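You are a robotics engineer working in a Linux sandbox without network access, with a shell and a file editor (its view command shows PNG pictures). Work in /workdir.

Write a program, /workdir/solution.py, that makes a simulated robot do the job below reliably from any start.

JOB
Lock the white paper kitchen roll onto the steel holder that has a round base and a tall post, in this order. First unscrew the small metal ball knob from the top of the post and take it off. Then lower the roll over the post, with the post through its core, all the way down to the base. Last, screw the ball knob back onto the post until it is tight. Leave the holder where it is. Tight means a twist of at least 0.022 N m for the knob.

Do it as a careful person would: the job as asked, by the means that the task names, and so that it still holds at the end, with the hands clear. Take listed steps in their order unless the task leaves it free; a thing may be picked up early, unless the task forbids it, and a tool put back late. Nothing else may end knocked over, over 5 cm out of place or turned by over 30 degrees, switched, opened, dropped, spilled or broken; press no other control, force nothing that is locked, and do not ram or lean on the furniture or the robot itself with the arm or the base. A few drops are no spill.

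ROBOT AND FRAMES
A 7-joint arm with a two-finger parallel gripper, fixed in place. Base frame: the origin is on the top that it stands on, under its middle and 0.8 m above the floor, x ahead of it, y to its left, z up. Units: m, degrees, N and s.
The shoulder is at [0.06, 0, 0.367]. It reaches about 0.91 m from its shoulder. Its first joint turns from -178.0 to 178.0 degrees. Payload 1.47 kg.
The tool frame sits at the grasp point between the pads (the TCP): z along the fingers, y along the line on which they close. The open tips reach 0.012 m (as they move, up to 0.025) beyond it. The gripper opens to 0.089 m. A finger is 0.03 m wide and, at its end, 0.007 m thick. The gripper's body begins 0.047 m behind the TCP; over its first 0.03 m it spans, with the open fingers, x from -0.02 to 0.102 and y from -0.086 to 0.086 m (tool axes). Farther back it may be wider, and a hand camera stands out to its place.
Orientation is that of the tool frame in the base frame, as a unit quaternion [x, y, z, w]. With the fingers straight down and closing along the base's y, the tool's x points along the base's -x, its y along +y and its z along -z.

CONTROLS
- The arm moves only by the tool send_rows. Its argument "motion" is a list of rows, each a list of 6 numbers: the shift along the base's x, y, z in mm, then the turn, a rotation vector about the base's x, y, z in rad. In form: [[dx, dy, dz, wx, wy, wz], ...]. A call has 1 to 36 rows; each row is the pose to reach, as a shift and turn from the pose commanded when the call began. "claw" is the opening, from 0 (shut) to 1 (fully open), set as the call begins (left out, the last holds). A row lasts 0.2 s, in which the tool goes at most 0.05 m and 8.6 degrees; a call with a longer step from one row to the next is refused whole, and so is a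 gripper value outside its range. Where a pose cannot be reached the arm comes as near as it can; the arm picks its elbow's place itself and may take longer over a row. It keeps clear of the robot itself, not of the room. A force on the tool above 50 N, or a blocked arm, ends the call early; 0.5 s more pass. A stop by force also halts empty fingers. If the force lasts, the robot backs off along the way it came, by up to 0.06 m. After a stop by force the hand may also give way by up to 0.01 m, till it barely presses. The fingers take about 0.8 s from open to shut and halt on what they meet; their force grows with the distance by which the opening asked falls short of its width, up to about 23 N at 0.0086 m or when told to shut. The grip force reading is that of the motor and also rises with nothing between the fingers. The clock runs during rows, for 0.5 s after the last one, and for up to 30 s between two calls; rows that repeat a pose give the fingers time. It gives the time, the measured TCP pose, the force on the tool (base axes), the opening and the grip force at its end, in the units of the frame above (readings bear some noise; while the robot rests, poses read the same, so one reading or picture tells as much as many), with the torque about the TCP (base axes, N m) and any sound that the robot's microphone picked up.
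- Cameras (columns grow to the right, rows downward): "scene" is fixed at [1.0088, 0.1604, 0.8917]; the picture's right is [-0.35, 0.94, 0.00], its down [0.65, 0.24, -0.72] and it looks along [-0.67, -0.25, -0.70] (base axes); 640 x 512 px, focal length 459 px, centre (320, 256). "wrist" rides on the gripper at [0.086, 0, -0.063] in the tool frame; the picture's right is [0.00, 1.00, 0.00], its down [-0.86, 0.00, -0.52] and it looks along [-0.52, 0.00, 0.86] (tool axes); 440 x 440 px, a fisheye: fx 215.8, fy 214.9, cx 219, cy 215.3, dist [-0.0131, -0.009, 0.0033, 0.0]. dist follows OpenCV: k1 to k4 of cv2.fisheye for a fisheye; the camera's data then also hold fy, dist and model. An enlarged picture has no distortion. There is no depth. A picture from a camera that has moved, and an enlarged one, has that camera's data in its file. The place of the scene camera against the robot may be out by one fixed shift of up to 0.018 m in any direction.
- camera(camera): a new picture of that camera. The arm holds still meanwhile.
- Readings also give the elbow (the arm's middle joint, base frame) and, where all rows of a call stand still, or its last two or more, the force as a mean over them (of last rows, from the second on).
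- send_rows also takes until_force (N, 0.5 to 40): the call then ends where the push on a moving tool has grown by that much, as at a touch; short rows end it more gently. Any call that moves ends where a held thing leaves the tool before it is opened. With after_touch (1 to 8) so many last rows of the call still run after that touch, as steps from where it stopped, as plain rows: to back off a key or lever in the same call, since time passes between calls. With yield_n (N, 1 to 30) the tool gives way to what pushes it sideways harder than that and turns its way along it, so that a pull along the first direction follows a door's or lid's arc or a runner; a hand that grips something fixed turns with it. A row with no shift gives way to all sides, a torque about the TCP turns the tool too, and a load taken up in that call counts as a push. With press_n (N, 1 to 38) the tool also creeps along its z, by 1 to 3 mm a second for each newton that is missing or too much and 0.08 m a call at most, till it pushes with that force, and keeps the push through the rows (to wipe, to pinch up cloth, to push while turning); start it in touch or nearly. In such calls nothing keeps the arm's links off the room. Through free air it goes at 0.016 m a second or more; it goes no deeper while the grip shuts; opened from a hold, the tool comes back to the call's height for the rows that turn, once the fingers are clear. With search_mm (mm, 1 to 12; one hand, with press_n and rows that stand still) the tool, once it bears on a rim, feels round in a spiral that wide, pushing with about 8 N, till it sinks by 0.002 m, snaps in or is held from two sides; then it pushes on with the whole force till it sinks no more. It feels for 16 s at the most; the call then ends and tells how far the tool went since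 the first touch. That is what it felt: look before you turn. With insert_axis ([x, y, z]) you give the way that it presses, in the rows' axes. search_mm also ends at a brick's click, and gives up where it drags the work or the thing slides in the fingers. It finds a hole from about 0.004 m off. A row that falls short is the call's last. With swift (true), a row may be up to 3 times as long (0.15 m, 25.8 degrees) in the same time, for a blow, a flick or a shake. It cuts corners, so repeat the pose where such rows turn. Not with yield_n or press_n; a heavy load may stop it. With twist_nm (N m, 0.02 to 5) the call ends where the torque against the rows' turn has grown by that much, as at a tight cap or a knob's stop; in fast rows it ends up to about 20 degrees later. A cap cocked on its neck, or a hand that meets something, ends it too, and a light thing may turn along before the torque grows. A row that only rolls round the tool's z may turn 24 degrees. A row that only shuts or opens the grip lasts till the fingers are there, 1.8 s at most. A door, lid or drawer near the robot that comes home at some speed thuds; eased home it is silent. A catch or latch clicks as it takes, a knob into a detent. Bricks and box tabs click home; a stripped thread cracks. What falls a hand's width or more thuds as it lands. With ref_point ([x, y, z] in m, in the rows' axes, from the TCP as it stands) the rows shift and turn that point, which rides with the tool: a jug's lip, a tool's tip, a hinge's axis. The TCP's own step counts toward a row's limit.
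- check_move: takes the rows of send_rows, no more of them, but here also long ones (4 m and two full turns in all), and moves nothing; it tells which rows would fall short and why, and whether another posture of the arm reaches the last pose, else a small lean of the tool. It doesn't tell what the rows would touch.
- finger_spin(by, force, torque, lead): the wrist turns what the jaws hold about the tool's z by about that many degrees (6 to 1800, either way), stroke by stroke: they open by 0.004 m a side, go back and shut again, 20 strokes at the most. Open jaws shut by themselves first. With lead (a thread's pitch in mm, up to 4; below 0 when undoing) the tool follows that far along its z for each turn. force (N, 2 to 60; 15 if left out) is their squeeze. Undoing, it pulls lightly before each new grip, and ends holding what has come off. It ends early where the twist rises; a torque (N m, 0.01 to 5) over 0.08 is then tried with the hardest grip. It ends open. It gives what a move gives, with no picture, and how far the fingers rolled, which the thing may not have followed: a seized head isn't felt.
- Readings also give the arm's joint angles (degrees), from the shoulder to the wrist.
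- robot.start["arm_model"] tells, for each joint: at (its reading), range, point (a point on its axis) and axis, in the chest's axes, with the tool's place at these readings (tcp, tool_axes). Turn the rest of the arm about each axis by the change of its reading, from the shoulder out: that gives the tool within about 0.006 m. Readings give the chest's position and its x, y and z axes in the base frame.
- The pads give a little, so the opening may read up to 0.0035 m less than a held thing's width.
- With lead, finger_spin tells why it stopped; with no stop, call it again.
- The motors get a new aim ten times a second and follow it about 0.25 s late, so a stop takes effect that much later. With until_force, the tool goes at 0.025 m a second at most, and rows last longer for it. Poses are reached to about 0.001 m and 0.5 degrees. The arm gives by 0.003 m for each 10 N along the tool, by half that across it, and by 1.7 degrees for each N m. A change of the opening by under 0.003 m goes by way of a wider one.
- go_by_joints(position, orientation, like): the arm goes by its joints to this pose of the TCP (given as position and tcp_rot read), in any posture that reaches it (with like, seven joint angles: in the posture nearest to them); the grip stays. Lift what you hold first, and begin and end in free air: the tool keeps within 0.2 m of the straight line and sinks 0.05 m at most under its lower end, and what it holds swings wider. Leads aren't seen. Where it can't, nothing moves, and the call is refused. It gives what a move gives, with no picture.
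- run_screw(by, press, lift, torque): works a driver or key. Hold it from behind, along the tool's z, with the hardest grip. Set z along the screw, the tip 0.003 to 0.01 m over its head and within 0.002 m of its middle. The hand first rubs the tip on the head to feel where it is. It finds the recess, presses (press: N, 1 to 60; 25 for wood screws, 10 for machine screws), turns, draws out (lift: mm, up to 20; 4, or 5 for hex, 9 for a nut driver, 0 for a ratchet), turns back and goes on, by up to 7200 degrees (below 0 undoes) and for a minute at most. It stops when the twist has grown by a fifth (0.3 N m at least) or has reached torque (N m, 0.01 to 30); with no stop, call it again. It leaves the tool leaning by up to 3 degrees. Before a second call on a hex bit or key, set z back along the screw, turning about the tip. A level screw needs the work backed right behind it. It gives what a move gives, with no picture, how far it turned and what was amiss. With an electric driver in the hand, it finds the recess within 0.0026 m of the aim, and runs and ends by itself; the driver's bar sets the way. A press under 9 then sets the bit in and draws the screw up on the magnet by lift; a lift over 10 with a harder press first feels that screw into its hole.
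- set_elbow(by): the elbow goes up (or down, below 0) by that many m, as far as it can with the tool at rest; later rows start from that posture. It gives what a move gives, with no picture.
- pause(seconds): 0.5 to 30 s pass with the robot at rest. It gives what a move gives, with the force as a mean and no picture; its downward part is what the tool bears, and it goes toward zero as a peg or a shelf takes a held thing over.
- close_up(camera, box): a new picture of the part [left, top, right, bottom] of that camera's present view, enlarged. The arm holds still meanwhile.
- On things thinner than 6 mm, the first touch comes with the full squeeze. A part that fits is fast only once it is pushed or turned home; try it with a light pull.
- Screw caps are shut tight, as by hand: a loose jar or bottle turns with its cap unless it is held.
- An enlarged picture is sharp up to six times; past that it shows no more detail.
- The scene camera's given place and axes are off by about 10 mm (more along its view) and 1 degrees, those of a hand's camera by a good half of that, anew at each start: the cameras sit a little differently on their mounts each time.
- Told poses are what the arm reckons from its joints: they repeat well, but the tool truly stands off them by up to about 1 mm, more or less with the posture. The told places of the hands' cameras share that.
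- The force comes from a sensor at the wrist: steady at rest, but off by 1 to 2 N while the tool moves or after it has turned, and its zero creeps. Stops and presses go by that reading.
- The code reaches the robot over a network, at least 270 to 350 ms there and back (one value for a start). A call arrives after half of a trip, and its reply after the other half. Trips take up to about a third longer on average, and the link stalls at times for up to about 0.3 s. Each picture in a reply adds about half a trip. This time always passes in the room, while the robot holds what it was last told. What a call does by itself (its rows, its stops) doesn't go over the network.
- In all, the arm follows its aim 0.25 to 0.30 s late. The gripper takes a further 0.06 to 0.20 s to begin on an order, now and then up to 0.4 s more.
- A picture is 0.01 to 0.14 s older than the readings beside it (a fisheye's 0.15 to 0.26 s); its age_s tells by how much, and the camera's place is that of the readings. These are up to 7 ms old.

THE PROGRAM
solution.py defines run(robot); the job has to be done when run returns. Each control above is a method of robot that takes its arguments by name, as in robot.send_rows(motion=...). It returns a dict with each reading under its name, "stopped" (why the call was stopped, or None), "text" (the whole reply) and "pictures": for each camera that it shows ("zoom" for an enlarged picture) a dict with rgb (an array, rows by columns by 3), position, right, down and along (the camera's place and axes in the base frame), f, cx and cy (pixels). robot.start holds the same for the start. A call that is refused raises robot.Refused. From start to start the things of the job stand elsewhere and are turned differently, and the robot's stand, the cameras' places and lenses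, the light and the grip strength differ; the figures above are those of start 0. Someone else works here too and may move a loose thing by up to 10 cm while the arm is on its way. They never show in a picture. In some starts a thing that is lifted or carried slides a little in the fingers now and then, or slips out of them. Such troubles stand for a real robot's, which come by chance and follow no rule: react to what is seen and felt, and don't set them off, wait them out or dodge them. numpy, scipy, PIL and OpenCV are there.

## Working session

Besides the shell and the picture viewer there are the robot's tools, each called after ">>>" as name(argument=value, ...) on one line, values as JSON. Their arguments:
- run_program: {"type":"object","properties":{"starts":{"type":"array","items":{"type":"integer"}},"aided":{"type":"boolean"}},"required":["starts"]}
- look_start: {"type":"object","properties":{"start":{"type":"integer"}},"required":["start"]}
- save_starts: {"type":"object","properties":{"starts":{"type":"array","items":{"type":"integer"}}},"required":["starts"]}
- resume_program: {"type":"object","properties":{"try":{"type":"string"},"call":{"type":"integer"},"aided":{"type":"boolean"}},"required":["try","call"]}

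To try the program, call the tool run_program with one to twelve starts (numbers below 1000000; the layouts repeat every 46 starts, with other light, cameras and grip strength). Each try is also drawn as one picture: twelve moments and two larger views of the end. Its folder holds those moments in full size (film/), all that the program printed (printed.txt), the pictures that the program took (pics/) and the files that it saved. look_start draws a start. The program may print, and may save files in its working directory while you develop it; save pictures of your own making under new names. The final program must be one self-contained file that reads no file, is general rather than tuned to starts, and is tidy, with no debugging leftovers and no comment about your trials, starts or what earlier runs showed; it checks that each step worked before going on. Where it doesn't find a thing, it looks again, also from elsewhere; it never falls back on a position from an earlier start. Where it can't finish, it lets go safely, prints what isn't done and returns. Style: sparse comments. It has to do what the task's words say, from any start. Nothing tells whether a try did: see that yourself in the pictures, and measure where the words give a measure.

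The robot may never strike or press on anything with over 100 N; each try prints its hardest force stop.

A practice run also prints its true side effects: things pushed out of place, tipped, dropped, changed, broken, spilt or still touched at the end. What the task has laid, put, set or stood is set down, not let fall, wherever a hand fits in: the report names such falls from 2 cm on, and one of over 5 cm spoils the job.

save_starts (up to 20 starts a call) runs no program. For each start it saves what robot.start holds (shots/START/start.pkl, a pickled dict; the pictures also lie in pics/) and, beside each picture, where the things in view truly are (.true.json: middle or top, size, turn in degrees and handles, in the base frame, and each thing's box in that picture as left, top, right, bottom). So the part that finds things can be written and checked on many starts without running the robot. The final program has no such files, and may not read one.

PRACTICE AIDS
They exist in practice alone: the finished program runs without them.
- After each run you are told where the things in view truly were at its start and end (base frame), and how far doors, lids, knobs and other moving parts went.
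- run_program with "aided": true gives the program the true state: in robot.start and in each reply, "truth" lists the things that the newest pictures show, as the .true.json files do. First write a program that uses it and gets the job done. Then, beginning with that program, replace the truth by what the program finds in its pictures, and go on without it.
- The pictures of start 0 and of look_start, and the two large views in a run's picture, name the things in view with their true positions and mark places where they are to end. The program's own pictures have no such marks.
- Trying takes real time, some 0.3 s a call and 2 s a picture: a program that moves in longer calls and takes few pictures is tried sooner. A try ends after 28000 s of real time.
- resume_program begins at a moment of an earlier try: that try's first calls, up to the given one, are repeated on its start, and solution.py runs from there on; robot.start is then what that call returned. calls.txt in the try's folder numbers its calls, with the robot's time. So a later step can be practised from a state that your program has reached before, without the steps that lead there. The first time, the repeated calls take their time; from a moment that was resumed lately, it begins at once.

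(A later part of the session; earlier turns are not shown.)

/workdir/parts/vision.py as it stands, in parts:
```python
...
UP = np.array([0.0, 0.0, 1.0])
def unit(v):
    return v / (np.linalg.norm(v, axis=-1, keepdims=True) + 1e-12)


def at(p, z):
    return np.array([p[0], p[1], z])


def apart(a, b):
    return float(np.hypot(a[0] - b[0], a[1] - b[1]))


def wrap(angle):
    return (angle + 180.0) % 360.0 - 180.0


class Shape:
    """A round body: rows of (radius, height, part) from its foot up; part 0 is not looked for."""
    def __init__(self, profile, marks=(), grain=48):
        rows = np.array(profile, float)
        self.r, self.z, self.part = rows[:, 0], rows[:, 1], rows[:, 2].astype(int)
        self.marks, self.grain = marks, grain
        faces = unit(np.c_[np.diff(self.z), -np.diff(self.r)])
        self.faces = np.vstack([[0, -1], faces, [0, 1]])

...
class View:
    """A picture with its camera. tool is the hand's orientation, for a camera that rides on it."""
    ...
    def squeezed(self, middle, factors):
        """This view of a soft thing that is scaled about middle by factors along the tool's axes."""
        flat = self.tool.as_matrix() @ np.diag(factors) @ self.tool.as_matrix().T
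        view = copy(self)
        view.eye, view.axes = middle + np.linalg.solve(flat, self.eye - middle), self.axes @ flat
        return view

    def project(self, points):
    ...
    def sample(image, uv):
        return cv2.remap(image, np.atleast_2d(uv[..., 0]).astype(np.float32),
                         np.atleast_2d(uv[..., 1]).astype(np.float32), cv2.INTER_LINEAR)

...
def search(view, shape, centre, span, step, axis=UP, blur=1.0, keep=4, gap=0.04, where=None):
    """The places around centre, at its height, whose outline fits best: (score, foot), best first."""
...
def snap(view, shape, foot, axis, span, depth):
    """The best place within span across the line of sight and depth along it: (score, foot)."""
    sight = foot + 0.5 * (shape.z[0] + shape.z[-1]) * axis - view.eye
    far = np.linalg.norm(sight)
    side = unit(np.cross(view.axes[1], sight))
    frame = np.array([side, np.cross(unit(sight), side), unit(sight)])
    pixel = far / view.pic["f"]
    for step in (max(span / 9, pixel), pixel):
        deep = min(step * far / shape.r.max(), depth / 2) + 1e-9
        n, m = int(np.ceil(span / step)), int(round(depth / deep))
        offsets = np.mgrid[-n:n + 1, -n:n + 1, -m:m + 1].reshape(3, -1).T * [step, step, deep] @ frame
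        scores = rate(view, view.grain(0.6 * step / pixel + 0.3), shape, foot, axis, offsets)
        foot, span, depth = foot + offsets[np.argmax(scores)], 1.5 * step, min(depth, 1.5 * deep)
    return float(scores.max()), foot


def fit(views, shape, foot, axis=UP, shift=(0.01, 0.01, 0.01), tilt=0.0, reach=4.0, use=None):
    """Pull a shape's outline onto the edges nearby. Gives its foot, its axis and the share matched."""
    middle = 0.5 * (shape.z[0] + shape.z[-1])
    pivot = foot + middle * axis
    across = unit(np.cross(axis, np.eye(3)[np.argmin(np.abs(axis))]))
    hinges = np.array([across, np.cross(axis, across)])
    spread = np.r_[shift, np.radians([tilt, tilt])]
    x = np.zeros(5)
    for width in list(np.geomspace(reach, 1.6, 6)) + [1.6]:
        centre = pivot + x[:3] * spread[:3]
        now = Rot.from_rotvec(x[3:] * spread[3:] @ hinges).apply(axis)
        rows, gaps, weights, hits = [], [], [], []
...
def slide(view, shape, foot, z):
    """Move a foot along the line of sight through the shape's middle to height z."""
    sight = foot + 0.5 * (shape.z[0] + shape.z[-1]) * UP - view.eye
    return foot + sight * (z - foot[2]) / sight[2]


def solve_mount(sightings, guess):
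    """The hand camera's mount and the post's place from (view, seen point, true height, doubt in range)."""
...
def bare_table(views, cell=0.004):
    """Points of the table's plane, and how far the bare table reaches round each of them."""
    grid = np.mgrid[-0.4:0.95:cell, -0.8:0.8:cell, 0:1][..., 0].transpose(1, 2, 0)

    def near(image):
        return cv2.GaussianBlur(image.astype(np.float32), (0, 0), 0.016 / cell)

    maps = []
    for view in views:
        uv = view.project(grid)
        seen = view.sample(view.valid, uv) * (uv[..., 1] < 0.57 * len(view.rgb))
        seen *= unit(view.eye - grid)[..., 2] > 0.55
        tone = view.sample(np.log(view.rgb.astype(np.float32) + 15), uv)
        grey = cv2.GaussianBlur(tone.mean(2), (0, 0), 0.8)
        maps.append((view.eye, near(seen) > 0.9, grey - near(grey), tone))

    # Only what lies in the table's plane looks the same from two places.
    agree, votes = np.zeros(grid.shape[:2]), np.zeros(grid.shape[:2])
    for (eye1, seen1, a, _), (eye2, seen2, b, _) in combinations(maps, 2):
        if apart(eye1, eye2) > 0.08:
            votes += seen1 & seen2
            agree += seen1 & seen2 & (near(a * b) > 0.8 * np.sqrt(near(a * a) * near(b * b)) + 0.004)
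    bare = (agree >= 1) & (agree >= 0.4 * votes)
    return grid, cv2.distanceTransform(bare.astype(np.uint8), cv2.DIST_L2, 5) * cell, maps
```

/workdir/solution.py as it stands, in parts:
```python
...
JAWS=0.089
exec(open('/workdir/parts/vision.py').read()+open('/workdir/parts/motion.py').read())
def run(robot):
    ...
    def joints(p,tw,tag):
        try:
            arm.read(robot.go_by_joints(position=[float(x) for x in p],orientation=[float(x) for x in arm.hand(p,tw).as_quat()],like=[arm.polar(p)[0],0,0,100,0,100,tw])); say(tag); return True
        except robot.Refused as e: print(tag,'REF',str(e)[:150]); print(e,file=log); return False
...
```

View /workdir/pics/a.png

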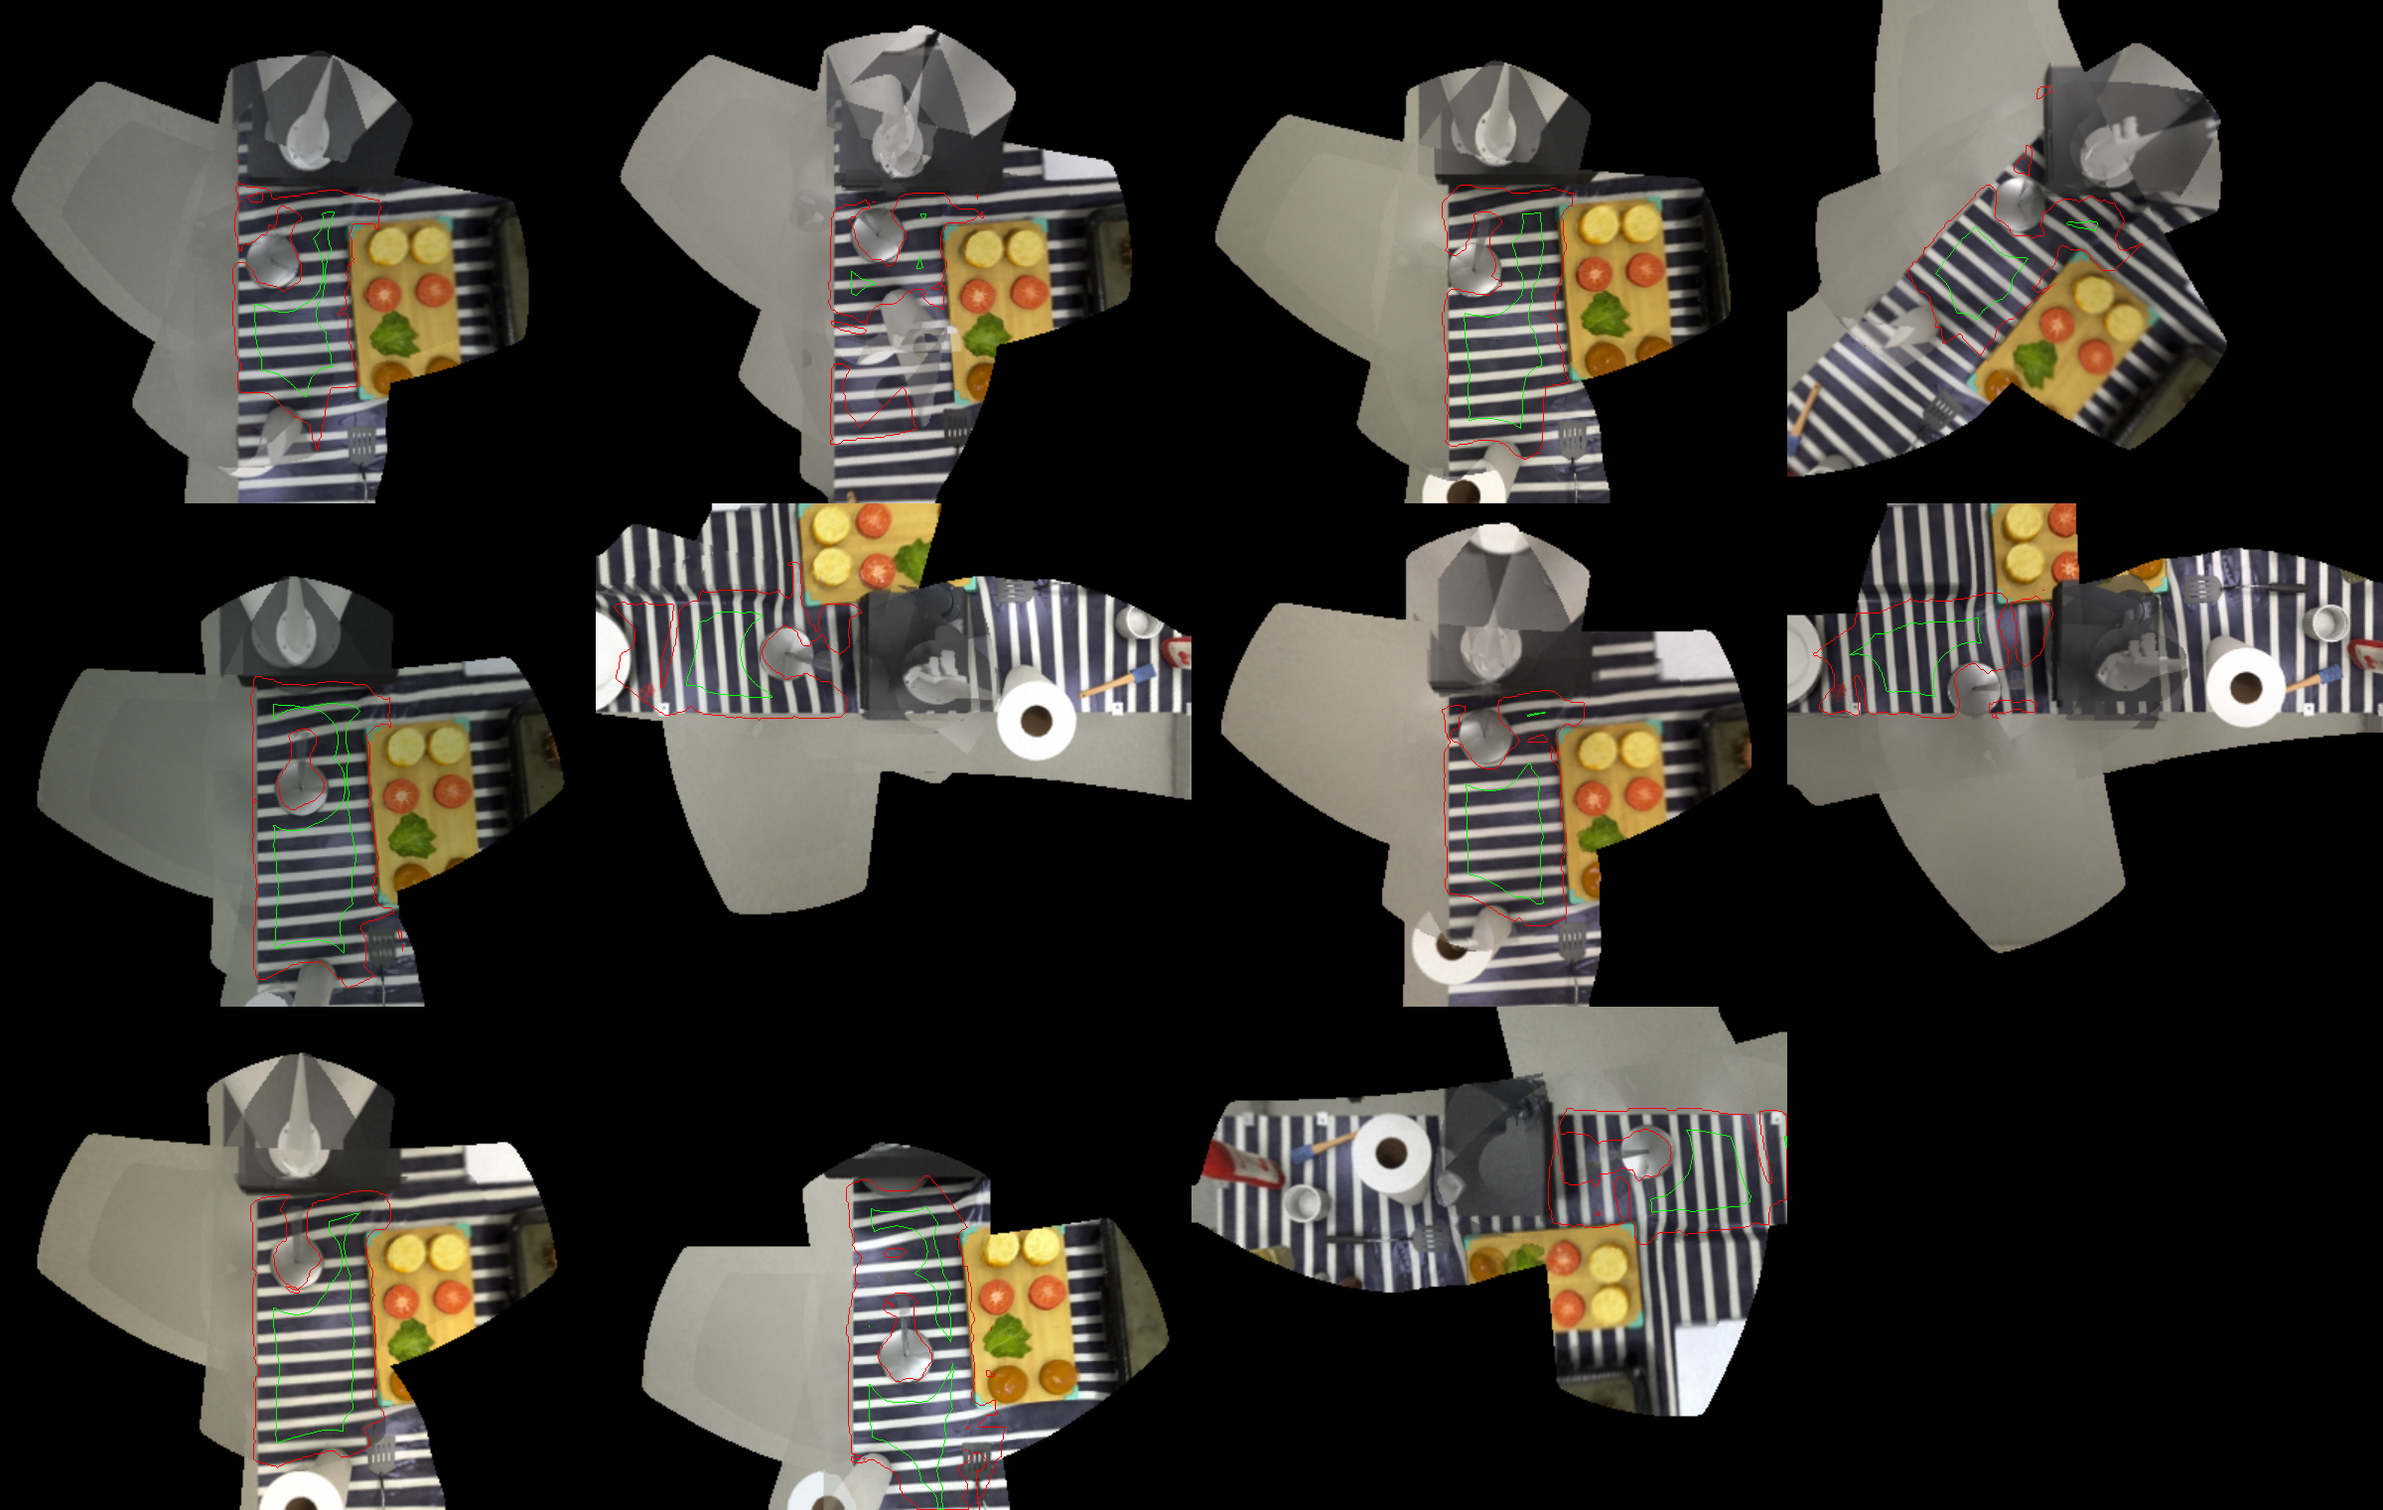

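```bash
cd /workdir; python3 - <<'E'
s=open('parts/vision.py').read()
s=s.replace("return grid, cv2.distanceTransform(bare.astype(np.uint8), cv2.DIST_L2, 5) * cell, maps","room = cv2.distanceTransform(bare.astype(np.uint8), cv2.DIST_L2, 5) * cell\n    return grid[bare], room[bare]")
s=s.replace('''        tone = view.sample(np.log(view.rgb.astype(np.float32) + 15), uv)
        grey = cv2.GaussianBlur(tone.mean(2), (0, 0), 0.8)
        maps.append((view.eye, near(seen) > 0.9, grey - near(grey), tone))
''','''        grey = cv2.GaussianBlur(view.sample(np.log(view.rgb.astype(np.float32) + 15).mean(2), uv), (0, 0), 0.8)
        maps.append((view.eye, near(seen) > 0.9, grey - near(grey)))
''').replace("(eye1, seen1, a, _), (eye2, seen2, b, _)","(eye1, seen1, a), (eye2, seen2, b)")
s=s.replace("Points of the table's plane, and how far the bare table reaches round each of them.","The bare points of the table, and how far it is bare round each of them.")
s=s.replace('''        self.marks, self.grain = marks, grain
''','''        self.marks, self.grain = marks, grain
        self.middle = 0.5 * (self.z[0] + self.z[-1])
''')
s=s.replace("foot + 0.5 * (shape.z[0] + shape.z[-1]) * axis","foot + shape.middle * axis").replace("foot + 0.5 * (shape.z[0] + shape.z[-1]) * UP","foot + shape.middle * UP")
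s=s.replace("    middle = 0.5 * (shape.z[0] + shape.z[-1])\n","    middle = shape.middle\n")
s=s.replace('''    return float(np.hypot(a[0] - b[0], a[1] - b[1]))''','''    return np.linalg.norm((a - b)[..., :2], axis=-1)''')
open('parts/vision.py','w').write(s)
E
cat > parts/things.py <<'E'


BASE_TOP, SEAT, STUD_TOP, ROLL_HEIGHT, ROLL_RADIUS, PITCH_MM = 0.012, 0.263, 0.275, 0.225, 0.0488, 1.25
BALL = [(0.0121, 0.0), (0.0121, 0.003), (0.0160, 0.010), (0.0160, 0.018), (0.0102, 0.025)]
KNOB = Shape([(r, z, 1) for r, z in BALL])
BASE = Shape([(0.072, 0.0, 0), (0.069, BASE_TOP, 0)], marks=[(0.069, BASE_TOP + 1e-4, 1)])
STUD = Shape([(0.006, 0.245, 1), (0.006, 0.262, 1), (0.004, 0.264, 1), (0.004, STUD_TOP, 1)],
             marks=[(0.004, STUD_TOP + 1e-4, 2)])
HOLDER = Shape([(0.072, 0.0, 1), (0.071, 0.011, 1), (0.006, 0.014, 2), (0.006, 0.262, 0)]
               + [(r, z + SEAT, 3) for r, z in BALL], grain=32)
ROLL = Shape([(ROLL_RADIUS, 0.0, 1), (ROLL_RADIUS, ROLL_HEIGHT, 2)],
             marks=[(0.0197, ROLL_HEIGHT + 1e-4, 3)], grain=32)
HELD_ROLL = Shape([(ROLL_RADIUS, 0.0, 1), (ROLL_RADIUS, 0.01, 2), (ROLL_RADIUS, ROLL_HEIGHT, 0)],
                  marks=[(ROLL_RADIUS, ROLL_HEIGHT + 1e-4, 3), (0.0197, ROLL_HEIGHT + 1e-4, 4)])

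JAWS = 0.089
TRAVEL = 0.40
HOVER = 0.33
KNOB_GRIP = 0.0265
WALL_GRIP = np.array([0.0, 0.032, 0.003])
E
cat > parts/motion.py <<'E'


class Trouble(Exception):
    pass


class Lost(Trouble):
    pass


def lean_to(direction, start=-UP):
    """The smallest turn that takes start to direction."""
    hinge = np.cross(start, direction)
    return Rot.from_rotvec(unit(hinge) * np.arctan2(np.linalg.norm(hinge), start @ direction))


class Arm:
    """Moves in absolute poses. A twist of 0 has the hand's camera on the side away from the robot."""

    def __init__(self, robot):
        self.robot = robot
        self.hub = np.array(robot.start["chest position"]) + robot.start["arm_model"]["point"][1]
        self.holding = None
        self.read(robot.start)

    def read(self, reply):
        self.joints = reply["joint angles"]
        self.p = np.array(reply["position"], float)
        self.R = Rot.from_quat(reply["tcp_rot"])
        self.opening = reply["opening"]
        self.force = np.array(reply.get("mean force", reply["contact_force"]), float)
        self.torque = np.array(reply["ft_torque"], float)
        stopped = reply["stopped"] or ""
        note_reply(reply)  #dev
        if self.holding and (self.opening < 0.012 or "left the tool" in stopped):
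            thing, self.holding = self.holding, None
            raise Lost(f"the {thing} slipped out of the fingers")
        return stopped

    def polar(self, p):
        return np.degrees(np.arctan2(p[1] - self.hub[1], p[0] - self.hub[0])), apart(p, self.hub)

    def place(self, bearing, radius, z):
        a = np.radians(bearing)
        return at(self.hub + radius * np.array([np.cos(a), np.sin(a), 0]), z)

    def outward(self, p):
        return unit((p - self.hub) * [1, 1, 0])

    def leaning(self, p, lean):
        """The turn that swings the fingers outward by lean degrees."""
        return Rot.from_rotvec(np.cross(self.outward(p), UP) * np.radians(lean))

    def hand(self, p, twist):
        return Rot.from_euler("z", self.polar(p)[0] + 180 - twist, degrees=True) * Rot.from_quat([0, 1, 0, 0])

    def split(self, p, R):
        """An orientation as twist and lean."""
        lean = lean_to(R.apply(UP))
        x = (lean.inv() * R).apply([1, 0, 0])
        return wrap(self.polar(p)[0] - np.degrees(np.arctan2(x[1], x[0]))), lean.as_rotvec()

    @property
    def twist(self):
        return self.joints[6] + wrap(self.split(self.p, self.R)[0] - self.joints[6])

    def reaches(self, p, R):
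        along = R.apply(UP)
        wrist = p - 0.247 * along - 0.076 * unit(self.outward(p) - (self.outward(p) @ along) * along)
        return np.linalg.norm(wrist - self.hub) < 0.637

    def above(self, p, z):
        """The place at height z nearest to p that the upright hand reaches."""
        bearing, radius = self.polar(p)
        farthest = 0.076 + np.sqrt(0.635 ** 2 - (z + 0.247 - self.hub[2]) ** 2)
        return self.place(bearing, np.clip(radius, 0.15, farthest), z)

    def send(self, poses, jaws=None, **options):
        """Run through poses; gives the reason if the move was stopped."""
        if jaws is not None:
            options["claw"] = float(np.clip(jaws / JAWS, 0, 1))
        while poses:
            n = 1
            while n < min(36, len(poses)) and (poses[n][1] * self.R.inv()).magnitude() < 2.9:
                n += 1
            rows = [np.r_[(p - self.p) * 1000, (R * self.R.inv()).as_rotvec()].tolist() for p, R in poses[:n]]
            stopped = self.read(self.robot.send_rows(motion=rows, **options))
            if stopped and not options.keys() & {"until_force", "twist_nm"}:
                raise Trouble(f"the arm was {stopped}")
            if stopped:
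                return stopped
            if np.linalg.norm(poses[n - 1][0] - self.p) > 0.015:
                raise Trouble("the arm did not get where it was sent")
            poses = poses[n:]
        return ""

    def line(self, p, R=None, step=0.02, spin=6.0, hold=1, **options):
        turn = np.zeros(3) if R is None else (R * self.R.inv()).as_rotvec()
        n = int(np.ceil(max(np.linalg.norm(p - self.p) / step, np.degrees(np.linalg.norm(turn)) / spin, 1)))
        parts = [(i + 1) / n for i in range(n)] + [1.0] * hold
        return self.send([(self.p + t * (p - self.p), Rot.from_rotvec(t * turn) * self.R) for t in parts], **options)

    def arc(self, p, R, step=0.03, spin=6.0, **options):
        """Round the robot's front to a pose, easing in and out and never winding the wrist up."""
        a = np.r_[self.polar(self.p), self.p[2], self.twist, self.split(self.p, self.R)[1]]
        twist, lean = self.split(p, R)
        d = np.r_[self.polar(p), p[2], twist, lean] - a
        length = np.hypot(np.radians(d[0]) * max(a[1], a[1] + d[1]), np.hypot(d[1], d[2]))
        angle = abs(d[0] - d[3]) + np.degrees(np.linalg.norm(d[4:]))
        poses = []
        for t in eased(max(length / step, angle / spin, abs(d[0]) / spin)):
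            c = a + t * d
            q = self.place(*c[:3])
            poses.append((q, Rot.from_rotvec(c[4:]) * self.hand(q, c[3])))
        return self.send(poses, **options)

    def roll(self, by, pivot=None, spin=18.0, **options):
        """Turn the hand clockwise, seen from above, about the upright through pivot."""
        pivot = self.p if pivot is None else pivot
        n = int(np.ceil(abs(by) / spin)) or 1
        turns = [Rot.from_euler("z", -by * min(i / n, 1), degrees=True) for i in range(1, n + 2)]
        return self.send([(pivot + turn.apply(self.p - pivot), turn * self.R) for turn in turns], **options)

    def by_joints(self, p, twist):
        """To an upright pose with the elbow up, if there is a way."""
        try:
            stopped = self.read(self.robot.go_by_joints(
                position=p.tolist(), orientation=self.hand(p, twist).as_quat().tolist(),
                like=[float(self.polar(p)[0]), 0, 0, 100, 0, 100, float(twist)]))
        except self.robot.Refused:
            note("by_joints refused", p, twist)  #dev
            return False
        if stopped:
            raise Trouble(f"the arm was {stopped}")
        return True

    def rise(self, z=TRAVEL):
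        if self.p[2] < z - 0.005:
            p = self.above(self.p, z)
            self.arc(p, self.hand(p, np.clip(self.twist, -170, 170)))

    def travel(self, p, twist, z=TRAVEL):
        """Over everything on the table to the place above p."""
        self.rise()
        goal = self.above(p, z)
        if self.by_joints(goal, twist):
            return
        bearing = self.polar(self.p)[0]
        if abs(bearing) > 110:
            # Behind the mast: draw the hand in and pass inside it.
            for radius in (0.3, 0.15):
                any(self.by_joints(self.place(bearing + more, radius, 0.5), 0) for more in (0, 30, -30))
            self.by_joints(self.place(np.clip(bearing, -80, 80), 0.15, 0.5), 0)
            if self.by_joints(goal, twist):
                return
        self.arc(goal, self.hand(goal, twist))

    def settle(self, p, R):
        for _ in range(3):
            if np.linalg.norm(p - self.p) < 0.0004 and (R * self.R.inv()).magnitude() < 0.005:
                break
            self.line(p, R, step=0.006, spin=3.0)

    def feel(self, p, R=None, step=0.005, force=3.0):
        """Toward a pose till something is touched; tells whether it was."""
        return bool(self.line(p, R, step=step, spin=2.0, until_force=force))

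    def jaws(self, width):
        self.send([(self.p, self.R)] * 6, jaws=width)

    def grip(self, thing, least, most):
        self.jaws(0)
        self.holding = thing if least < self.opening < most else None
        return bool(self.holding)

    def release(self, width):
        self.holding = None
        self.jaws(width)

    def rest(self):
        self.read(self.robot.pause(seconds=0.5))


def eased(rows):
    """Shares of a way that takes about so many rows, starting and ending gently."""
    n = int(np.ceil(rows)) + 2
    pace = np.minimum(np.minimum(np.arange(1, n + 1), np.arange(n, 0, -1)), 3)
    return list(np.cumsum(pace) / pace.sum()) + [1.0]


class Eyes:
    def __init__(self, arm):
        self.arm, self.robot = arm, arm.robot
        self.mount = np.zeros(6)
        self.view = None

    def scene(self):
        return View(self.robot.camera(camera="scene")["pictures"]["scene"])

    def look(self):
        reply = self.robot.camera(camera="wrist")
        note_truth(reply)  #dev
        self.view = View(reply["pictures"]["wrist"], self.arm.R, self.mount)
        return self.view

    def close_up(self, point, radius):
        """An enlarged picture of what lies within radius of a point in the last view."""
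        size = len(self.view.rgb)
        half = int(np.clip(self.view.pic["f"] * radius / np.linalg.norm(point - self.view.eye), 36, 0.3 * size))
        u, v = np.clip(self.view.project(point), half, size - half).astype(int).tolist()
        reply = self.robot.close_up(camera="wrist", box=[u - half, v - half, u + half, v + half])
        return View(reply["pictures"]["zoom"], self.arm.R, self.mount)

    def pick_out(self, view, shape, centre, span, depth=0.006):
        """The likeliest place of an upright thing within span of centre: (score, foot)."""
        step = 2 * np.linalg.norm(centre + shape.z[-1] * UP - view.eye) / view.pic["f"]
        step = max(step, span / 150)
        found = search(view, shape, centre, span, step, blur=1.2, gap=0.015)
        best = max((snap(view, shape, foot, UP, 2 * step, depth) for _, foot in found),
                   key=lambda one: one[0], default=(0.0, centre))
        note("pick_out", [round(f[0], 2) for f in found], round(best[0], 2), best[1])  #dev
        return best

    def measure(self, shape, foot, span=0.005, depth=0.006):
        """An upright thing's foot from a close-up: (score, foot, that view)."""
        size = np.hypot(shape.r.max(), 0.5 * (shape.z[-1] - shape.z[0]))
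        view = self.close_up(foot + shape.middle * UP, 1.25 * size + span)
        score, foot = snap(view, shape, foot, UP, span, depth)
        foot, _, share = fit([view], shape, foot, shift=[max(depth, 0.003)] * 3, reach=3)
        note("measure", round(score, 2), round(share, 2), foot)  #dev
        return score, foot, view
E
cat > parts/job.py <<'E'


class Job:
    def __init__(self, robot):
        self.robot = robot
        self.arm = Arm(robot)
        self.eyes = Eyes(self.arm)
        self.views = []
        self.post = self.roll = self.knob = None
        self.turns = 0.0

    # Finding things

    def hints(self, shape, last):
        """Places worth a look: where it last was, what the scene camera shows, then all round."""
        if last is not None:
            yield last, 0.16
        hub = at(self.arm.hub, 0)
        found = search(self.eyes.scene(), shape, hub, 0.92, 0.004, blur=1.2, keep=3, gap=0.1,
                       where=lambda p: abs(self.arm.polar(p)[0]) < 125 and apart(p, hub) > 0.12)
        note("scene", [(round(s, 2), f) for s, f in found])  #dev
        for score, foot in found:
            if score > 0.33:
                yield foot, 0.16
        bearings = sorted(range(-100, 101, 40), key=lambda b: abs(b - self.arm.polar(self.arm.p)[0]))
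        for bearing in bearings:
            for radius in (0.33, 0.68):
                yield self.arm.place(bearing, radius, 0), 0.3

    def find(self, shape, name, least, last=None):
        """Go above a standing thing and give its foot."""
        for hint, span in self.hints(shape, last):
            for _ in range(3):
                self.arm.travel(hint, self.grip_twist(hint))
                view = self.eyes.look()
                self.views.append(view)
                score, foot = self.eyes.pick_out(view, shape, at(hint, 0), span, depth=0.015)
                if score < 0.8 * least:
                    break
                if score > least and apart(foot, hint) < 0.08:
                    return at(foot, 0)
                hint, span = foot, 0.08
        raise Trouble(f"the {name} was not found")

    def grip_twist(self, p):
        return 0 if apart(p, self.arm.hub) < 0.27 else -90

    def calibrate(self):
        """See the post from three sides: that gives its place and how the hand's camera really sits."""
        arm, eyes = self.arm, self.eyes
        p = arm.above(self.post, HOVER)
        arm.arc(p, arm.hand(p, -90))
        sightings = []
        for turn in (0, 90, 90):
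            if turn:
                arm.roll(turn)
            self.views.append(eyes.look())
            score, foot = eyes.pick_out(eyes.view, HOLDER, self.post, 0.03, depth=0.015)
            if score < 0.4:
                return False
            foot, axis, _ = fit([eyes.view], HOLDER, foot, tilt=1)
            for shape, z, depth, doubt in ((KNOB, SEAT, 0.012, 0.0012), (BASE, 0.0, 0.02, 0.005)):
                score, seen, view = eyes.measure(shape, foot + z * axis, 0.006, depth)
                if score > 0.4:
                    sightings.append((view, seen + shape.middle * UP, z + shape.middle, doubt))
        if len(sightings) < 5:
            return False
        mount, post, worst = solve_mount(sightings, self.post)
        note("mount", mount, "post", post, "worst", worst, "err", truth_gap("stand", post))  #dev
        if worst > 4:
            return False
        eyes.mount, self.post = mount, post
        for view in self.views:
            view.aim(mount)
        return True

    def survey(self):
        self.arm.jaws(JAWS)
        for _ in range(3):
            self.post = self.find(HOLDER, "holder", 0.42, self.post)
            if self.calibrate():
                break
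        else:
            raise Trouble("the holder could not be measured")
        self.roll = self.find(ROLL, "roll", 0.55)
        bearing, radius = self.arm.polar(self.post)
        for more in (0.15, 0.3, -0.15, None):
            if self.parking()[0] > 0.025 or more is None:
                break
            self.arm.travel(self.arm.place(bearing, radius + more, 0), 90)
            self.views.append(self.eyes.look())
            self.arm.roll(-180)
            self.views.append(self.eyes.look())

    # Room for the hand at table height

    def hand_room(self, points, twist):
        """The gap that the hand and the wrist leave to the post and the roll when down at these points."""
        out = self.arm.outward(points)
        camera = points + 0.086 * Rot.from_euler("z", -twist, degrees=True).apply(out)
        gaps = []
        for thing in (self.post, self.roll):
            behind = np.clip(np.sum((points - thing) * out, -1, keepdims=True), 0, 0.14)
            gaps += [apart(points - behind * out, thing) - 0.07, apart(camera, thing) - 0.03]
        return np.min(gaps, 0) - ROLL_RADIUS

    def free_twist(self, p):
        return max((0, -45, 45, -90, 90), key=lambda twist: min(self.hand_room(p, twist), 0.04))

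    def parking(self, shun=()):
        """The best place to stand the knob on: (margin, place)."""
        points, room = bare_table(self.views)
        if not len(points):
            return -1.0, None
        radius = apart(points, self.arm.hub)
        hand = np.max([self.hand_room(points, twist) for twist in (0, -90, 90)], 0)
        margin = np.min([room - 0.04, hand, radius - 0.24, 0.68 - radius]
                        + [apart(points, p) - 0.04 for p in shun], 0)
        best = np.argmax(np.minimum(margin, 0.07) - 0.04 * apart(points, self.post))
        note("parking", margin[best], room[best], hand[best], points[best])  #dev
        return margin[best], points[best]

    # Taking the knob off

    def over_knob(self):
        """Hover over the knob on its post, and follow the holder if it has been moved."""
        arm, eyes = self.arm, self.eyes
        for _ in range(3):
            if apart(arm.p, self.post) > 0.02:
                arm.travel(self.post, 0)
            p = at(self.post, HOVER)
            arm.arc(p, arm.hand(p, 0), jaws=0.05)
            eyes.look()
            score, foot, view = eyes.measure(KNOB, at(self.post, SEAT), 0.008)
            if score > 0.45:
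                foot = at(slide(view, KNOB, foot, SEAT), 0)
                if apart(foot, self.post) > 0.0012:
                    self.post = foot
                return
            self.post = self.find(HOLDER, "holder", 0.42, self.post)
        raise Trouble("the knob was not seen on the post")

    def unscrew(self):
        arm = self.arm
        for _ in range(3):
            self.over_knob()
            R = arm.hand(self.post, 0)
            arm.settle(at(self.post, SEAT + KNOB_GRIP + 0.03), R)
            if not arm.feel(at(self.post, SEAT + KNOB_GRIP), R, step=0.004, force=4):
                arm.settle(at(self.post, SEAT + KNOB_GRIP), R)
                if arm.grip("knob", 0.026, 0.036):
                    break
            arm.release(0.05)
            arm.line(at(arm.p, HOVER))
        else:
            raise Trouble("the fingers did not get round the knob")
        arm.holding = None
        for force in (15, 15, 15, 25, 40):
            reply = self.robot.finger_spin(by=-1800, lead=-PITCH_MM, force=force)
            self.turns += abs(reply["fingers rolled"])
            if "come off" in arm.read(reply):
                break
        else:
            raise Trouble("the knob does not come off")
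        note("turns", self.turns)  #dev
        if not arm.grip("knob", 0.026, 0.036):
            raise Lost("the knob slipped out of the fingers")
        if arm.feel(arm.p + 0.012 * UP, step=0.002):
            raise Trouble("the knob is still caught on the post")

    def held_knob(self):
        """The knob's foot in the tool's axes."""
        arm = self.arm
        score, foot, _ = self.eyes.measure(KNOB, arm.p + arm.R.apply([0, 0, KNOB_GRIP + 0.003]), 0.008, 0.008)
        held = arm.R.inv().apply(foot - arm.p) * [1, 0, 1]
        note("held knob", arm.R.inv().apply(foot - arm.p), "true", truth_tool("knob", arm, -0.0125))  #dev
        return held if score > 0.35 else np.array([0, 0, KNOB_GRIP])

    def park(self):
        """Stand the knob on a bare part of the table."""
        arm, eyes = self.arm, self.eyes
        tried = []
        arm.line(at(arm.p, HOVER))
        for _ in range(5):
            margin, spot = self.parking(tried)
            if margin < 0:
                break
            p = at(spot, HOVER)
            arm.arc(p, arm.hand(p, self.free_twist(spot)))
            score, foot = eyes.pick_out(eyes.look(), ROLL, self.roll, 0.13)
            if score > 0.5:
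                self.roll = at(foot, 0)
            if self.hand_room(spot, arm.twist) < 0:
                continue
            tried.append(spot)
            arm.line(at(spot, 0.1), step=0.025)
            eyes.look()
            low = self.held_knob()[2]
            if not arm.feel(at(spot, low + 0.008), force=4):
                if arm.feel(at(spot, low - 0.005), step=0.001) and arm.p[2] < low + 0.004:
                    arm.line(arm.p + 0.0007 * UP)
                    arm.release(0.05)
                    self.knob = spot
                    arm.line(at(spot, HOVER), step=0.025)
                    return
            arm.line(at(spot, HOVER), step=0.025)
        raise Trouble("no bare place was found for the knob")

    def take_knob_off(self):
        try:
            self.unscrew()
            self.park()
        except Lost as lost:
            print(f"{lost}; looking for it")
            self.knob = at(self.arm.p, 0)
            self.arm.rise()

    # The roll

    def wall_grip(self, foot):
        """The pose that pinches the roll's wall, one finger in the core; the hand leans if it is far."""
        arm = self.arm
        upright = arm.hand(foot, self.grip_twist(foot))
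        for lean in range(46):
            sine = np.sin(np.radians(lean))
            p = at(foot, ROLL_HEIGHT) - upright.apply(WALL_GRIP + [0, 0.002 + 0.01 * sine, -0.02 * sine])
            R = arm.leaning(foot, lean) * upright
            if arm.reaches(p, R) and arm.reaches(p - R.apply([0, 0, 0.05]), R):
                return p, R
        raise Trouble("the roll is out of reach")

    def pick_roll(self):
        arm, eyes = self.arm, self.eyes
        for _ in range(4):
            self.roll = self.find(ROLL, "roll", 0.55, self.roll)
            p, R = self.wall_grip(self.roll)
            back = R.apply([0, 0, -0.05])
            arm.arc(p + back, R, jaws=0.066)
            score, foot = eyes.pick_out(eyes.look(), ROLL, self.roll, 0.02)
            if score < 0.5:
                continue
            foot = fit([eyes.view], ROLL, foot, shift=(0.01, 0.01, 0.001))[0]
            self.roll = at(foot, 0)
            note("roll err", truth_gap("roll", foot), foot)  #dev
            p, R = self.wall_grip(self.roll)
            arm.settle(p + back, R)
            if not arm.feel(p, R, force=4) and arm.grip("roll", 0.022, 0.04):
                arm.line(arm.p + 0.4 * back, step=0.005)
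                return
            arm.release(0.066)
            arm.line(p + back, R, step=0.01)
        raise Trouble("the roll could not be gripped")

    def roll_pose(self, foot, twist, held):
        """The pose that has the held roll's foot there, as upright as the arm's reach allows."""
        offset, axis = held
        R = self.arm.hand(foot, twist)
        upright = lean_to(UP, R.apply(axis)) * R
        for lean in np.arange(0, 50, 0.5):
            R = self.arm.leaning(foot, lean) * upright
            if self.arm.reaches(foot - R.apply(offset), R):
                break
        return foot - R.apply(offset), R

    def carry_roll(self, goal, held):
        """Bring the roll's foot to goal, high enough to clear the post before it gets near."""
        arm = self.arm
        start = arm.p + arm.R.apply(held[0])
        start[2] = max(start[2], 0.08)
        twist = self.grip_twist(self.roll) if arm.p[2] < TRAVEL else self.grip_twist(self.post)
        arm.arc(*self.roll_pose(start, twist, held), step=0.015, spin=2.5)
        a = np.r_[arm.polar(start), twist]
        d = np.r_[arm.polar(goal), self.grip_twist(self.post)] - a
        way = np.hypot(np.radians(d[0]) * max(a[1], a[1] + d[1]), d[1])
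        climb = goal[2] - start[2]
        ramp = np.clip(way - 0.11, 0, 0.25)
        steep = np.hypot(ramp, climb) + 1e-6
        length = steep + way - ramp
        poses = []
        for t in eased(max(length / 0.022, length / (way + 1e-3) * max(abs(d[0]), abs(d[0] - d[2])) / 6)):
            up = min(t * length / steep, 1)
            c = a + d * (up * ramp + max(t * length - steep, 0)) / (way + 1e-9)
            poses.append(self.roll_pose(arm.place(c[0], c[1], start[2] + up * climb), c[2], held))
        arm.send(poses)

    def held_roll(self, view, held):
        """The roll's foot and axis in the tool's axes. The grip presses it oval."""
        arm = self.arm
        view = view.squeezed(arm.p + arm.R.apply([0, -0.007, 0]), [1.02, 0.85, 1])
        fits = [fit([view], HELD_ROLL, arm.p + arm.R.apply(held[0] + [0, 0, slid]), arm.R.apply(held[1]),
                    shift=[0.005] * 3, tilt=2, reach=14) for slid in (0, 0.006, 0.012)]
        foot, axis, share = max(fits, key=lambda one: one[2])
        note("held roll", share, arm.R.inv().apply(foot - arm.p), arm.R.inv().apply(axis), "mid", arm.R.inv().apply(foot + 0.1125 * axis - arm.p), "true", truth_tool("roll", arm, 0))  #dev
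        return (arm.R.inv().apply(foot - arm.p), arm.R.inv().apply(axis)) if share > 0.4 else held

    def follow_holder(self):
        """Check the post's place by its base; tells whether the base was seen."""
        eyes = self.eyes
        score, foot = eyes.pick_out(eyes.view, BASE, self.post, 0.01)
        if score < 0.35:
            score, foot = eyes.pick_out(eyes.close_up(self.post, 0.2), BASE, self.post, 0.12)
        if score < 0.35:
            return False
        _, foot, view = eyes.measure(BASE, at(foot, 0), 0.006, 0.0)
        foot = slide(view, BASE, foot, 0)
        note("base off", foot - self.post)  #dev
        if apart(foot, self.post) > 0.004:
            self.post = foot
        return True

    def lower_roll(self):
        arm, eyes = self.arm, self.eyes
        held = (WALL_GRIP + ROLL_HEIGHT * UP, -UP)
        clear = STUD_TOP + 0.02
        self.carry_roll(at(self.post, clear), held)
        for nudge in ((0, 0), (0, 0), (1, 0), (-1, 0), (0, 1), (0, -1)):
            held = self.held_roll(eyes.look(), held)
            if not self.follow_holder():
                self.carry_roll(at(self.post, clear) - arm.R.apply([0.12, 0, 0]) * [1, 1, 0], held)
                eyes.look()
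                if not self.follow_holder():
                    raise Trouble("the holder is no longer to be seen")
            aim = self.post + arm.R.apply(np.r_[nudge, 0]) * [0.004, 0.004, 0]

            def down(top, bottom, step):
                heights = np.linspace(top, bottom, int(abs(top - bottom) / step) + 2)[1:]
                return [self.roll_pose(at(aim, z), self.grip_twist(self.post), held) for z in heights]

            arm.arc(*down(clear, STUD_TOP + 0.008, 1)[0], step=0.015, spin=3)
            if not arm.send(down(STUD_TOP + 0.008, SEAT - 0.015, 0.002), until_force=3):
                break
            note("blocked at entry")  #dev
            arm.line(*down(SEAT, clear, 1)[0], step=0.01)
        else:
            raise Trouble("the roll's core did not go over the post")
        arm.send(down(SEAT - 0.015, 0.10, 0.005), until_force=4)

        # Make way for the post beside the finger in the core, then go on till the roll or the hand meets the holder.
        aside = arm.R.apply([0, -1, 0]) * [1, 1, 0]
        aim = self.post + 0.0045 * aside
        arm.feel(*down(0.10, 0.085, 1)[0], force=4)
        arm.feel(*down(0.085, 0.04, 1)[0], force=4)
        arm.feel(*down(0.04, BASE_TOP - 0.004, 1)[0], step=0.0012)
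        left = (arm.p + arm.R.apply(held[0]))[2] - BASE_TOP
        note("left to fall", left)  #dev
        if left > 0.04:
            raise Trouble("the roll sticks on the post")
        arm.line(arm.p + 0.001 * UP)
        arm.holding = None
        arm.line(arm.p + 0.003 * aside, step=0.001, hold=4, jaws=arm.opening + 0.008)
        arm.line(at(arm.p, HOVER), step=0.008)

    def roll_is_on(self):
        """Whether the roll stands on the base with the post in its core."""
        arm, eyes = self.arm, self.eyes
        if apart(arm.p, self.post) > 0.06:
            arm.travel(self.post, self.grip_twist(self.post))
        p = at(self.post, HOVER)
        arm.line(p, arm.hand(p, arm.twist), jaws=JAWS)
        score, foot = eyes.pick_out(eyes.look(), ROLL, at(self.post, BASE_TOP), 0.02)
        foot = fit([eyes.view], ROLL, foot)[0]
        note("roll on?", score, foot - self.post)  #dev
        if score > 0.45 and apart(foot, self.post) < 0.016 and abs(foot[2] - BASE_TOP) < 0.006:
            self.roll = self.post
            return True
        return False

    def put_roll_on(self):
        for _ in range(4):
            try:
                self.pick_roll()
                self.lower_roll()
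            except Lost as lost:
                print(f"{lost}; looking for it")
                self.roll = at(self.arm.p, 0)
                self.arm.rise()
                if apart(self.roll, self.post) > 0.06:
                    continue
            if self.roll_is_on():
                return
        raise Trouble("the roll did not get onto the post")

    # Putting the knob back

    def find_knob(self):
        arm, eyes = self.arm, self.eyes
        for hint in [self.knob] + [self.knob + 0.2 * unit(np.array([x, y, 0.0])) for x, y in ((1, 0), (0, 1), (-1, 0), (0, -1))]:
            arm.travel(hint, self.free_twist(hint))
            eyes.look()
            score, foot = eyes.pick_out(eyes.close_up(hint, 0.16), KNOB, hint, 0.15)
            if score > 0.4:
                score, foot, view = eyes.measure(KNOB, foot, 0.004, 0.02)
                if score > 0.5:
                    return slide(view, KNOB, foot, 0)
        raise Trouble("the knob was not found")

    def pick_knob(self):
        arm, eyes = self.arm, self.eyes
        for _ in range(4):
            self.knob = self.find_knob()
            R = arm.hand(self.knob, self.free_twist(self.knob))
            arm.arc(at(self.knob, HOVER), R, jaws=0.05)
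            arm.line(at(self.knob, 0.075), R, step=0.025)
            eyes.look()
            score, foot, view = eyes.measure(KNOB, self.knob, 0.008)
            if score > 0.45:
                self.knob = slide(view, KNOB, foot, 0)
                note("knob err", truth_gap("knob", self.knob))  #dev
                arm.settle(at(self.knob, KNOB_GRIP + 0.025), R)
                if not arm.feel(at(self.knob, KNOB_GRIP), R, step=0.003, force=4):
                    arm.settle(at(self.knob, KNOB_GRIP), R)
                    if arm.grip("knob", 0.026, 0.036):
                        arm.line(at(arm.p, HOVER), step=0.02)
                        return
            arm.release(0.05)
            arm.line(at(arm.p, HOVER), step=0.025)
        raise Trouble("the knob could not be gripped")

    def find_stud(self):
        eyes = self.eyes
        score, foot, view = eyes.measure(STUD, self.post, 0.006, 0.003)
        if score > 0.4:
            note("stud off", slide(view, STUD, foot, 0) - self.post, truth_gap("stand", slide(view, STUD, foot, 0)))  #dev
            self.post = self.roll = slide(view, STUD, foot, 0)
            return True
        score, foot = eyes.pick_out(eyes.view, ROLL, at(self.post, BASE_TOP), 0.13)
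        if score > 0.45:
            self.post = self.roll = at(foot, 0)
        return False

    def seat_knob(self):
        """Set the knob on the stud and catch the thread."""
        arm, eyes = self.arm, self.eyes
        for nudge in ((0, 0), (0, 0), (1, 0), (-1, 0), (0, 1), (0, -1), (2, 0), (-2, 0)):
            p = at(self.post, HOVER)
            R = arm.hand(p, -45)
            arm.arc(p, R)
            eyes.look()
            if not self.find_stud():
                continue
            held = self.held_knob()
            aim = self.post - R.apply(held + 0.0015 * np.r_[nudge, 0])
            arm.settle(aim + (STUD_TOP + 0.006) * UP, R)
            touched = arm.feel(aim + (SEAT + 0.002) * UP, R, step=0.0008, force=2.5)
            note("seated at", touched, arm.p[2] - held[2], arm.force)  #dev
            if touched and arm.p[2] - held[2] < STUD_TOP - 0.0025:
                arm.holding = None
                arm.roll(90, self.post, spin=8)
                arm.release(0.042)
                arm.settle(at(self.post, STUD_TOP - 0.005 + KNOB_GRIP), arm.hand(self.post, arm.twist))
                return
            arm.line(at(arm.p, HOVER), step=0.01)
        raise Trouble("the knob did not go onto the post")

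    def tighten(self):
        """Spin the knob most of the way down, then turn slowly so that the holder is not dragged round."""
        arm = self.arm
        left = min(self.turns, 2400) - 550
        while left > 30:
            reply = self.robot.finger_spin(by=min(left, 1800), lead=PITCH_MM, torque=0.05)
            left -= max(abs(reply["fingers rolled"]), 30)
            if arm.read(reply):
                break
        for _ in range(14):
            arm.roll(-60 - arm.twist, jaws=0.042)
            arm.settle(at(self.post, SEAT + KNOB_GRIP + 0.0008), arm.hand(self.post, -60))
            if not arm.grip("knob", 0.026, 0.036):
                raise Lost("the knob is no longer on the post")
            arm.holding = None
            slack = arm.torque[2]
            for _ in range(4):
                if arm.twist > 55 or not arm.roll(65 - arm.twist, spin=3.6, twist_nm=0.07):
                    break
                arm.rest()
                note("twist", arm.torque[2] - slack)  #dev
                if arm.torque[2] - slack > 0.05:
                    arm.release(0.05)
                    return
            arm.release(0.042)
        raise Trouble("the knob does not get tight")

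    def knob_is_home(self):
        arm, eyes = self.arm, self.eyes
        arm.line(at(arm.p, HOVER), step=0.01)
        eyes.look()
        score, foot, view = eyes.measure(KNOB, at(self.post, SEAT), 0.008)
        note("knob home?", score, foot - at(self.post, SEAT))  #dev
        return score > 0.4 and abs(foot[2] - SEAT) < 0.004

    def put_knob_on(self):
        for _ in range(4):
            try:
                self.pick_knob()
                self.seat_knob()
                self.tighten()
            except Lost as lost:
                print(f"{lost}; looking for it")
                self.knob = at(self.arm.p, 0)
                self.arm.rise()
                continue
            if not self.knob_is_home():
                raise Trouble("the knob is tight, but not seen all the way down")
            return
        raise Trouble("the knob keeps slipping out of the fingers")

    def let_go(self):
        """Set down what is still held, and take the hand away."""
        arm = self.arm
        thing = arm.holding
        if thing == "roll":
            held = (WALL_GRIP + ROLL_HEIGHT * UP, -UP)
            arm.line(*self.roll_pose(at(arm.p + arm.R.apply(held[0]), STUD_TOP + 0.02), arm.twist, held), step=0.01)
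            self.carry_roll(at(self.roll, STUD_TOP + 0.02), held)
            arm.feel(*self.wall_grip(self.roll))
        elif thing == "knob":
            spot = self.parking()[1] if self.knob is None else self.knob
            if spot is not None:
                arm.travel(spot, self.free_twist(spot))
                arm.feel(at(spot, KNOB_GRIP - 0.003))
        if arm.opening < 0.045:
            arm.release(0.045)
        arm.rise()


def run(robot):
    note_start(robot)  #dev
    job = Job(robot)
    steps = [(job.survey, "finding the holder and the roll"),
             (job.take_knob_off, "taking the knob off"),
             (job.put_roll_on, "lowering the roll over the post"),
             (job.put_knob_on, "screwing the knob back on tight")]
    for done, (step, _) in enumerate(steps):
        try:
            note("STEP", _)  #dev
            step()
        except (Trouble, robot.Refused) as why:
            note_trace()  #dev
            print(f"Not done: {'; '.join(name for _, name in steps[done:])} ({why}).")
            break
    else:
        print("Done: the roll is on the holder and the knob is tight.")
    try:
        job.let_go()
    except (Trouble, robot.Refused) as why:
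        print(f"The hand could not be taken clear ({why}).")
E
cat > parts/dev.py <<'E'


import traceback
np.set_printoptions(precision=4, suppress=True, linewidth=200)
LOG = []; TRUTH = {}
def note_start(robot):
    LOG.append(open("log.txt", "w", buffering=1)); note_truth(robot.start)
def note(*a):
    if LOG: print(*[round(float(x), 4) if isinstance(x, (float, np.floating)) else x for x in a], file=LOG[0])
def note_truth(reply):
    for t in reply.get("truth") or []: TRUTH[t["name"].split()[-1]] = t
def note_reply(r):
    note_truth(r)
    note("  .", r["t"], r["position"], "J", [round(j) for j in r["joint angles"]], "F", r.get("mean force", r["contact_force"]), "T", r["ft_torque"][2], "op", r["opening"], (r["stopped"] or "")[:60], r.get("fingers rolled", ""), [str(r[k])[:90] for k in r if "sound" in k or "reach" in k] or "",
         [(k, t["centre"], t["tilt"], t["yaw"]) for k, t in TRUTH.items() if k in ("roll", "knob", "stand") and r["stopped"]] or "")
def truth_gap(name, p):
    return (np.array(p) - TRUTH[name]["centre"])[:2] if name in TRUTH else None
def truth_tool(name, arm, dz):
    return (arm.R.inv().apply(np.array(TRUTH[name]["centre"]) + [0, 0, dz] - arm.p), TRUTH[name]["tilt"]) if name in TRUTH else None
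def note_trace():
    note(traceback.format_exc())
E
cat > build.py <<'E'
import sys
dev='final' not in sys.argv
src=''.join(open(f'parts/{n}.py').read() for n in ['vision','things']+(['dev'] if dev else [])+['motion','job'])
if not dev: src=''.join(l for l in src.splitlines(True) if not l.rstrip().endswith('#dev'))
open('solution.py','w').write(src); compile(src,'solution.py','exec'); print(len(src.splitlines()),'lines')
E
python3 build.py; python3 -m pyflakes solution.py 2>/dev/null
```

```text
1117 lines
```

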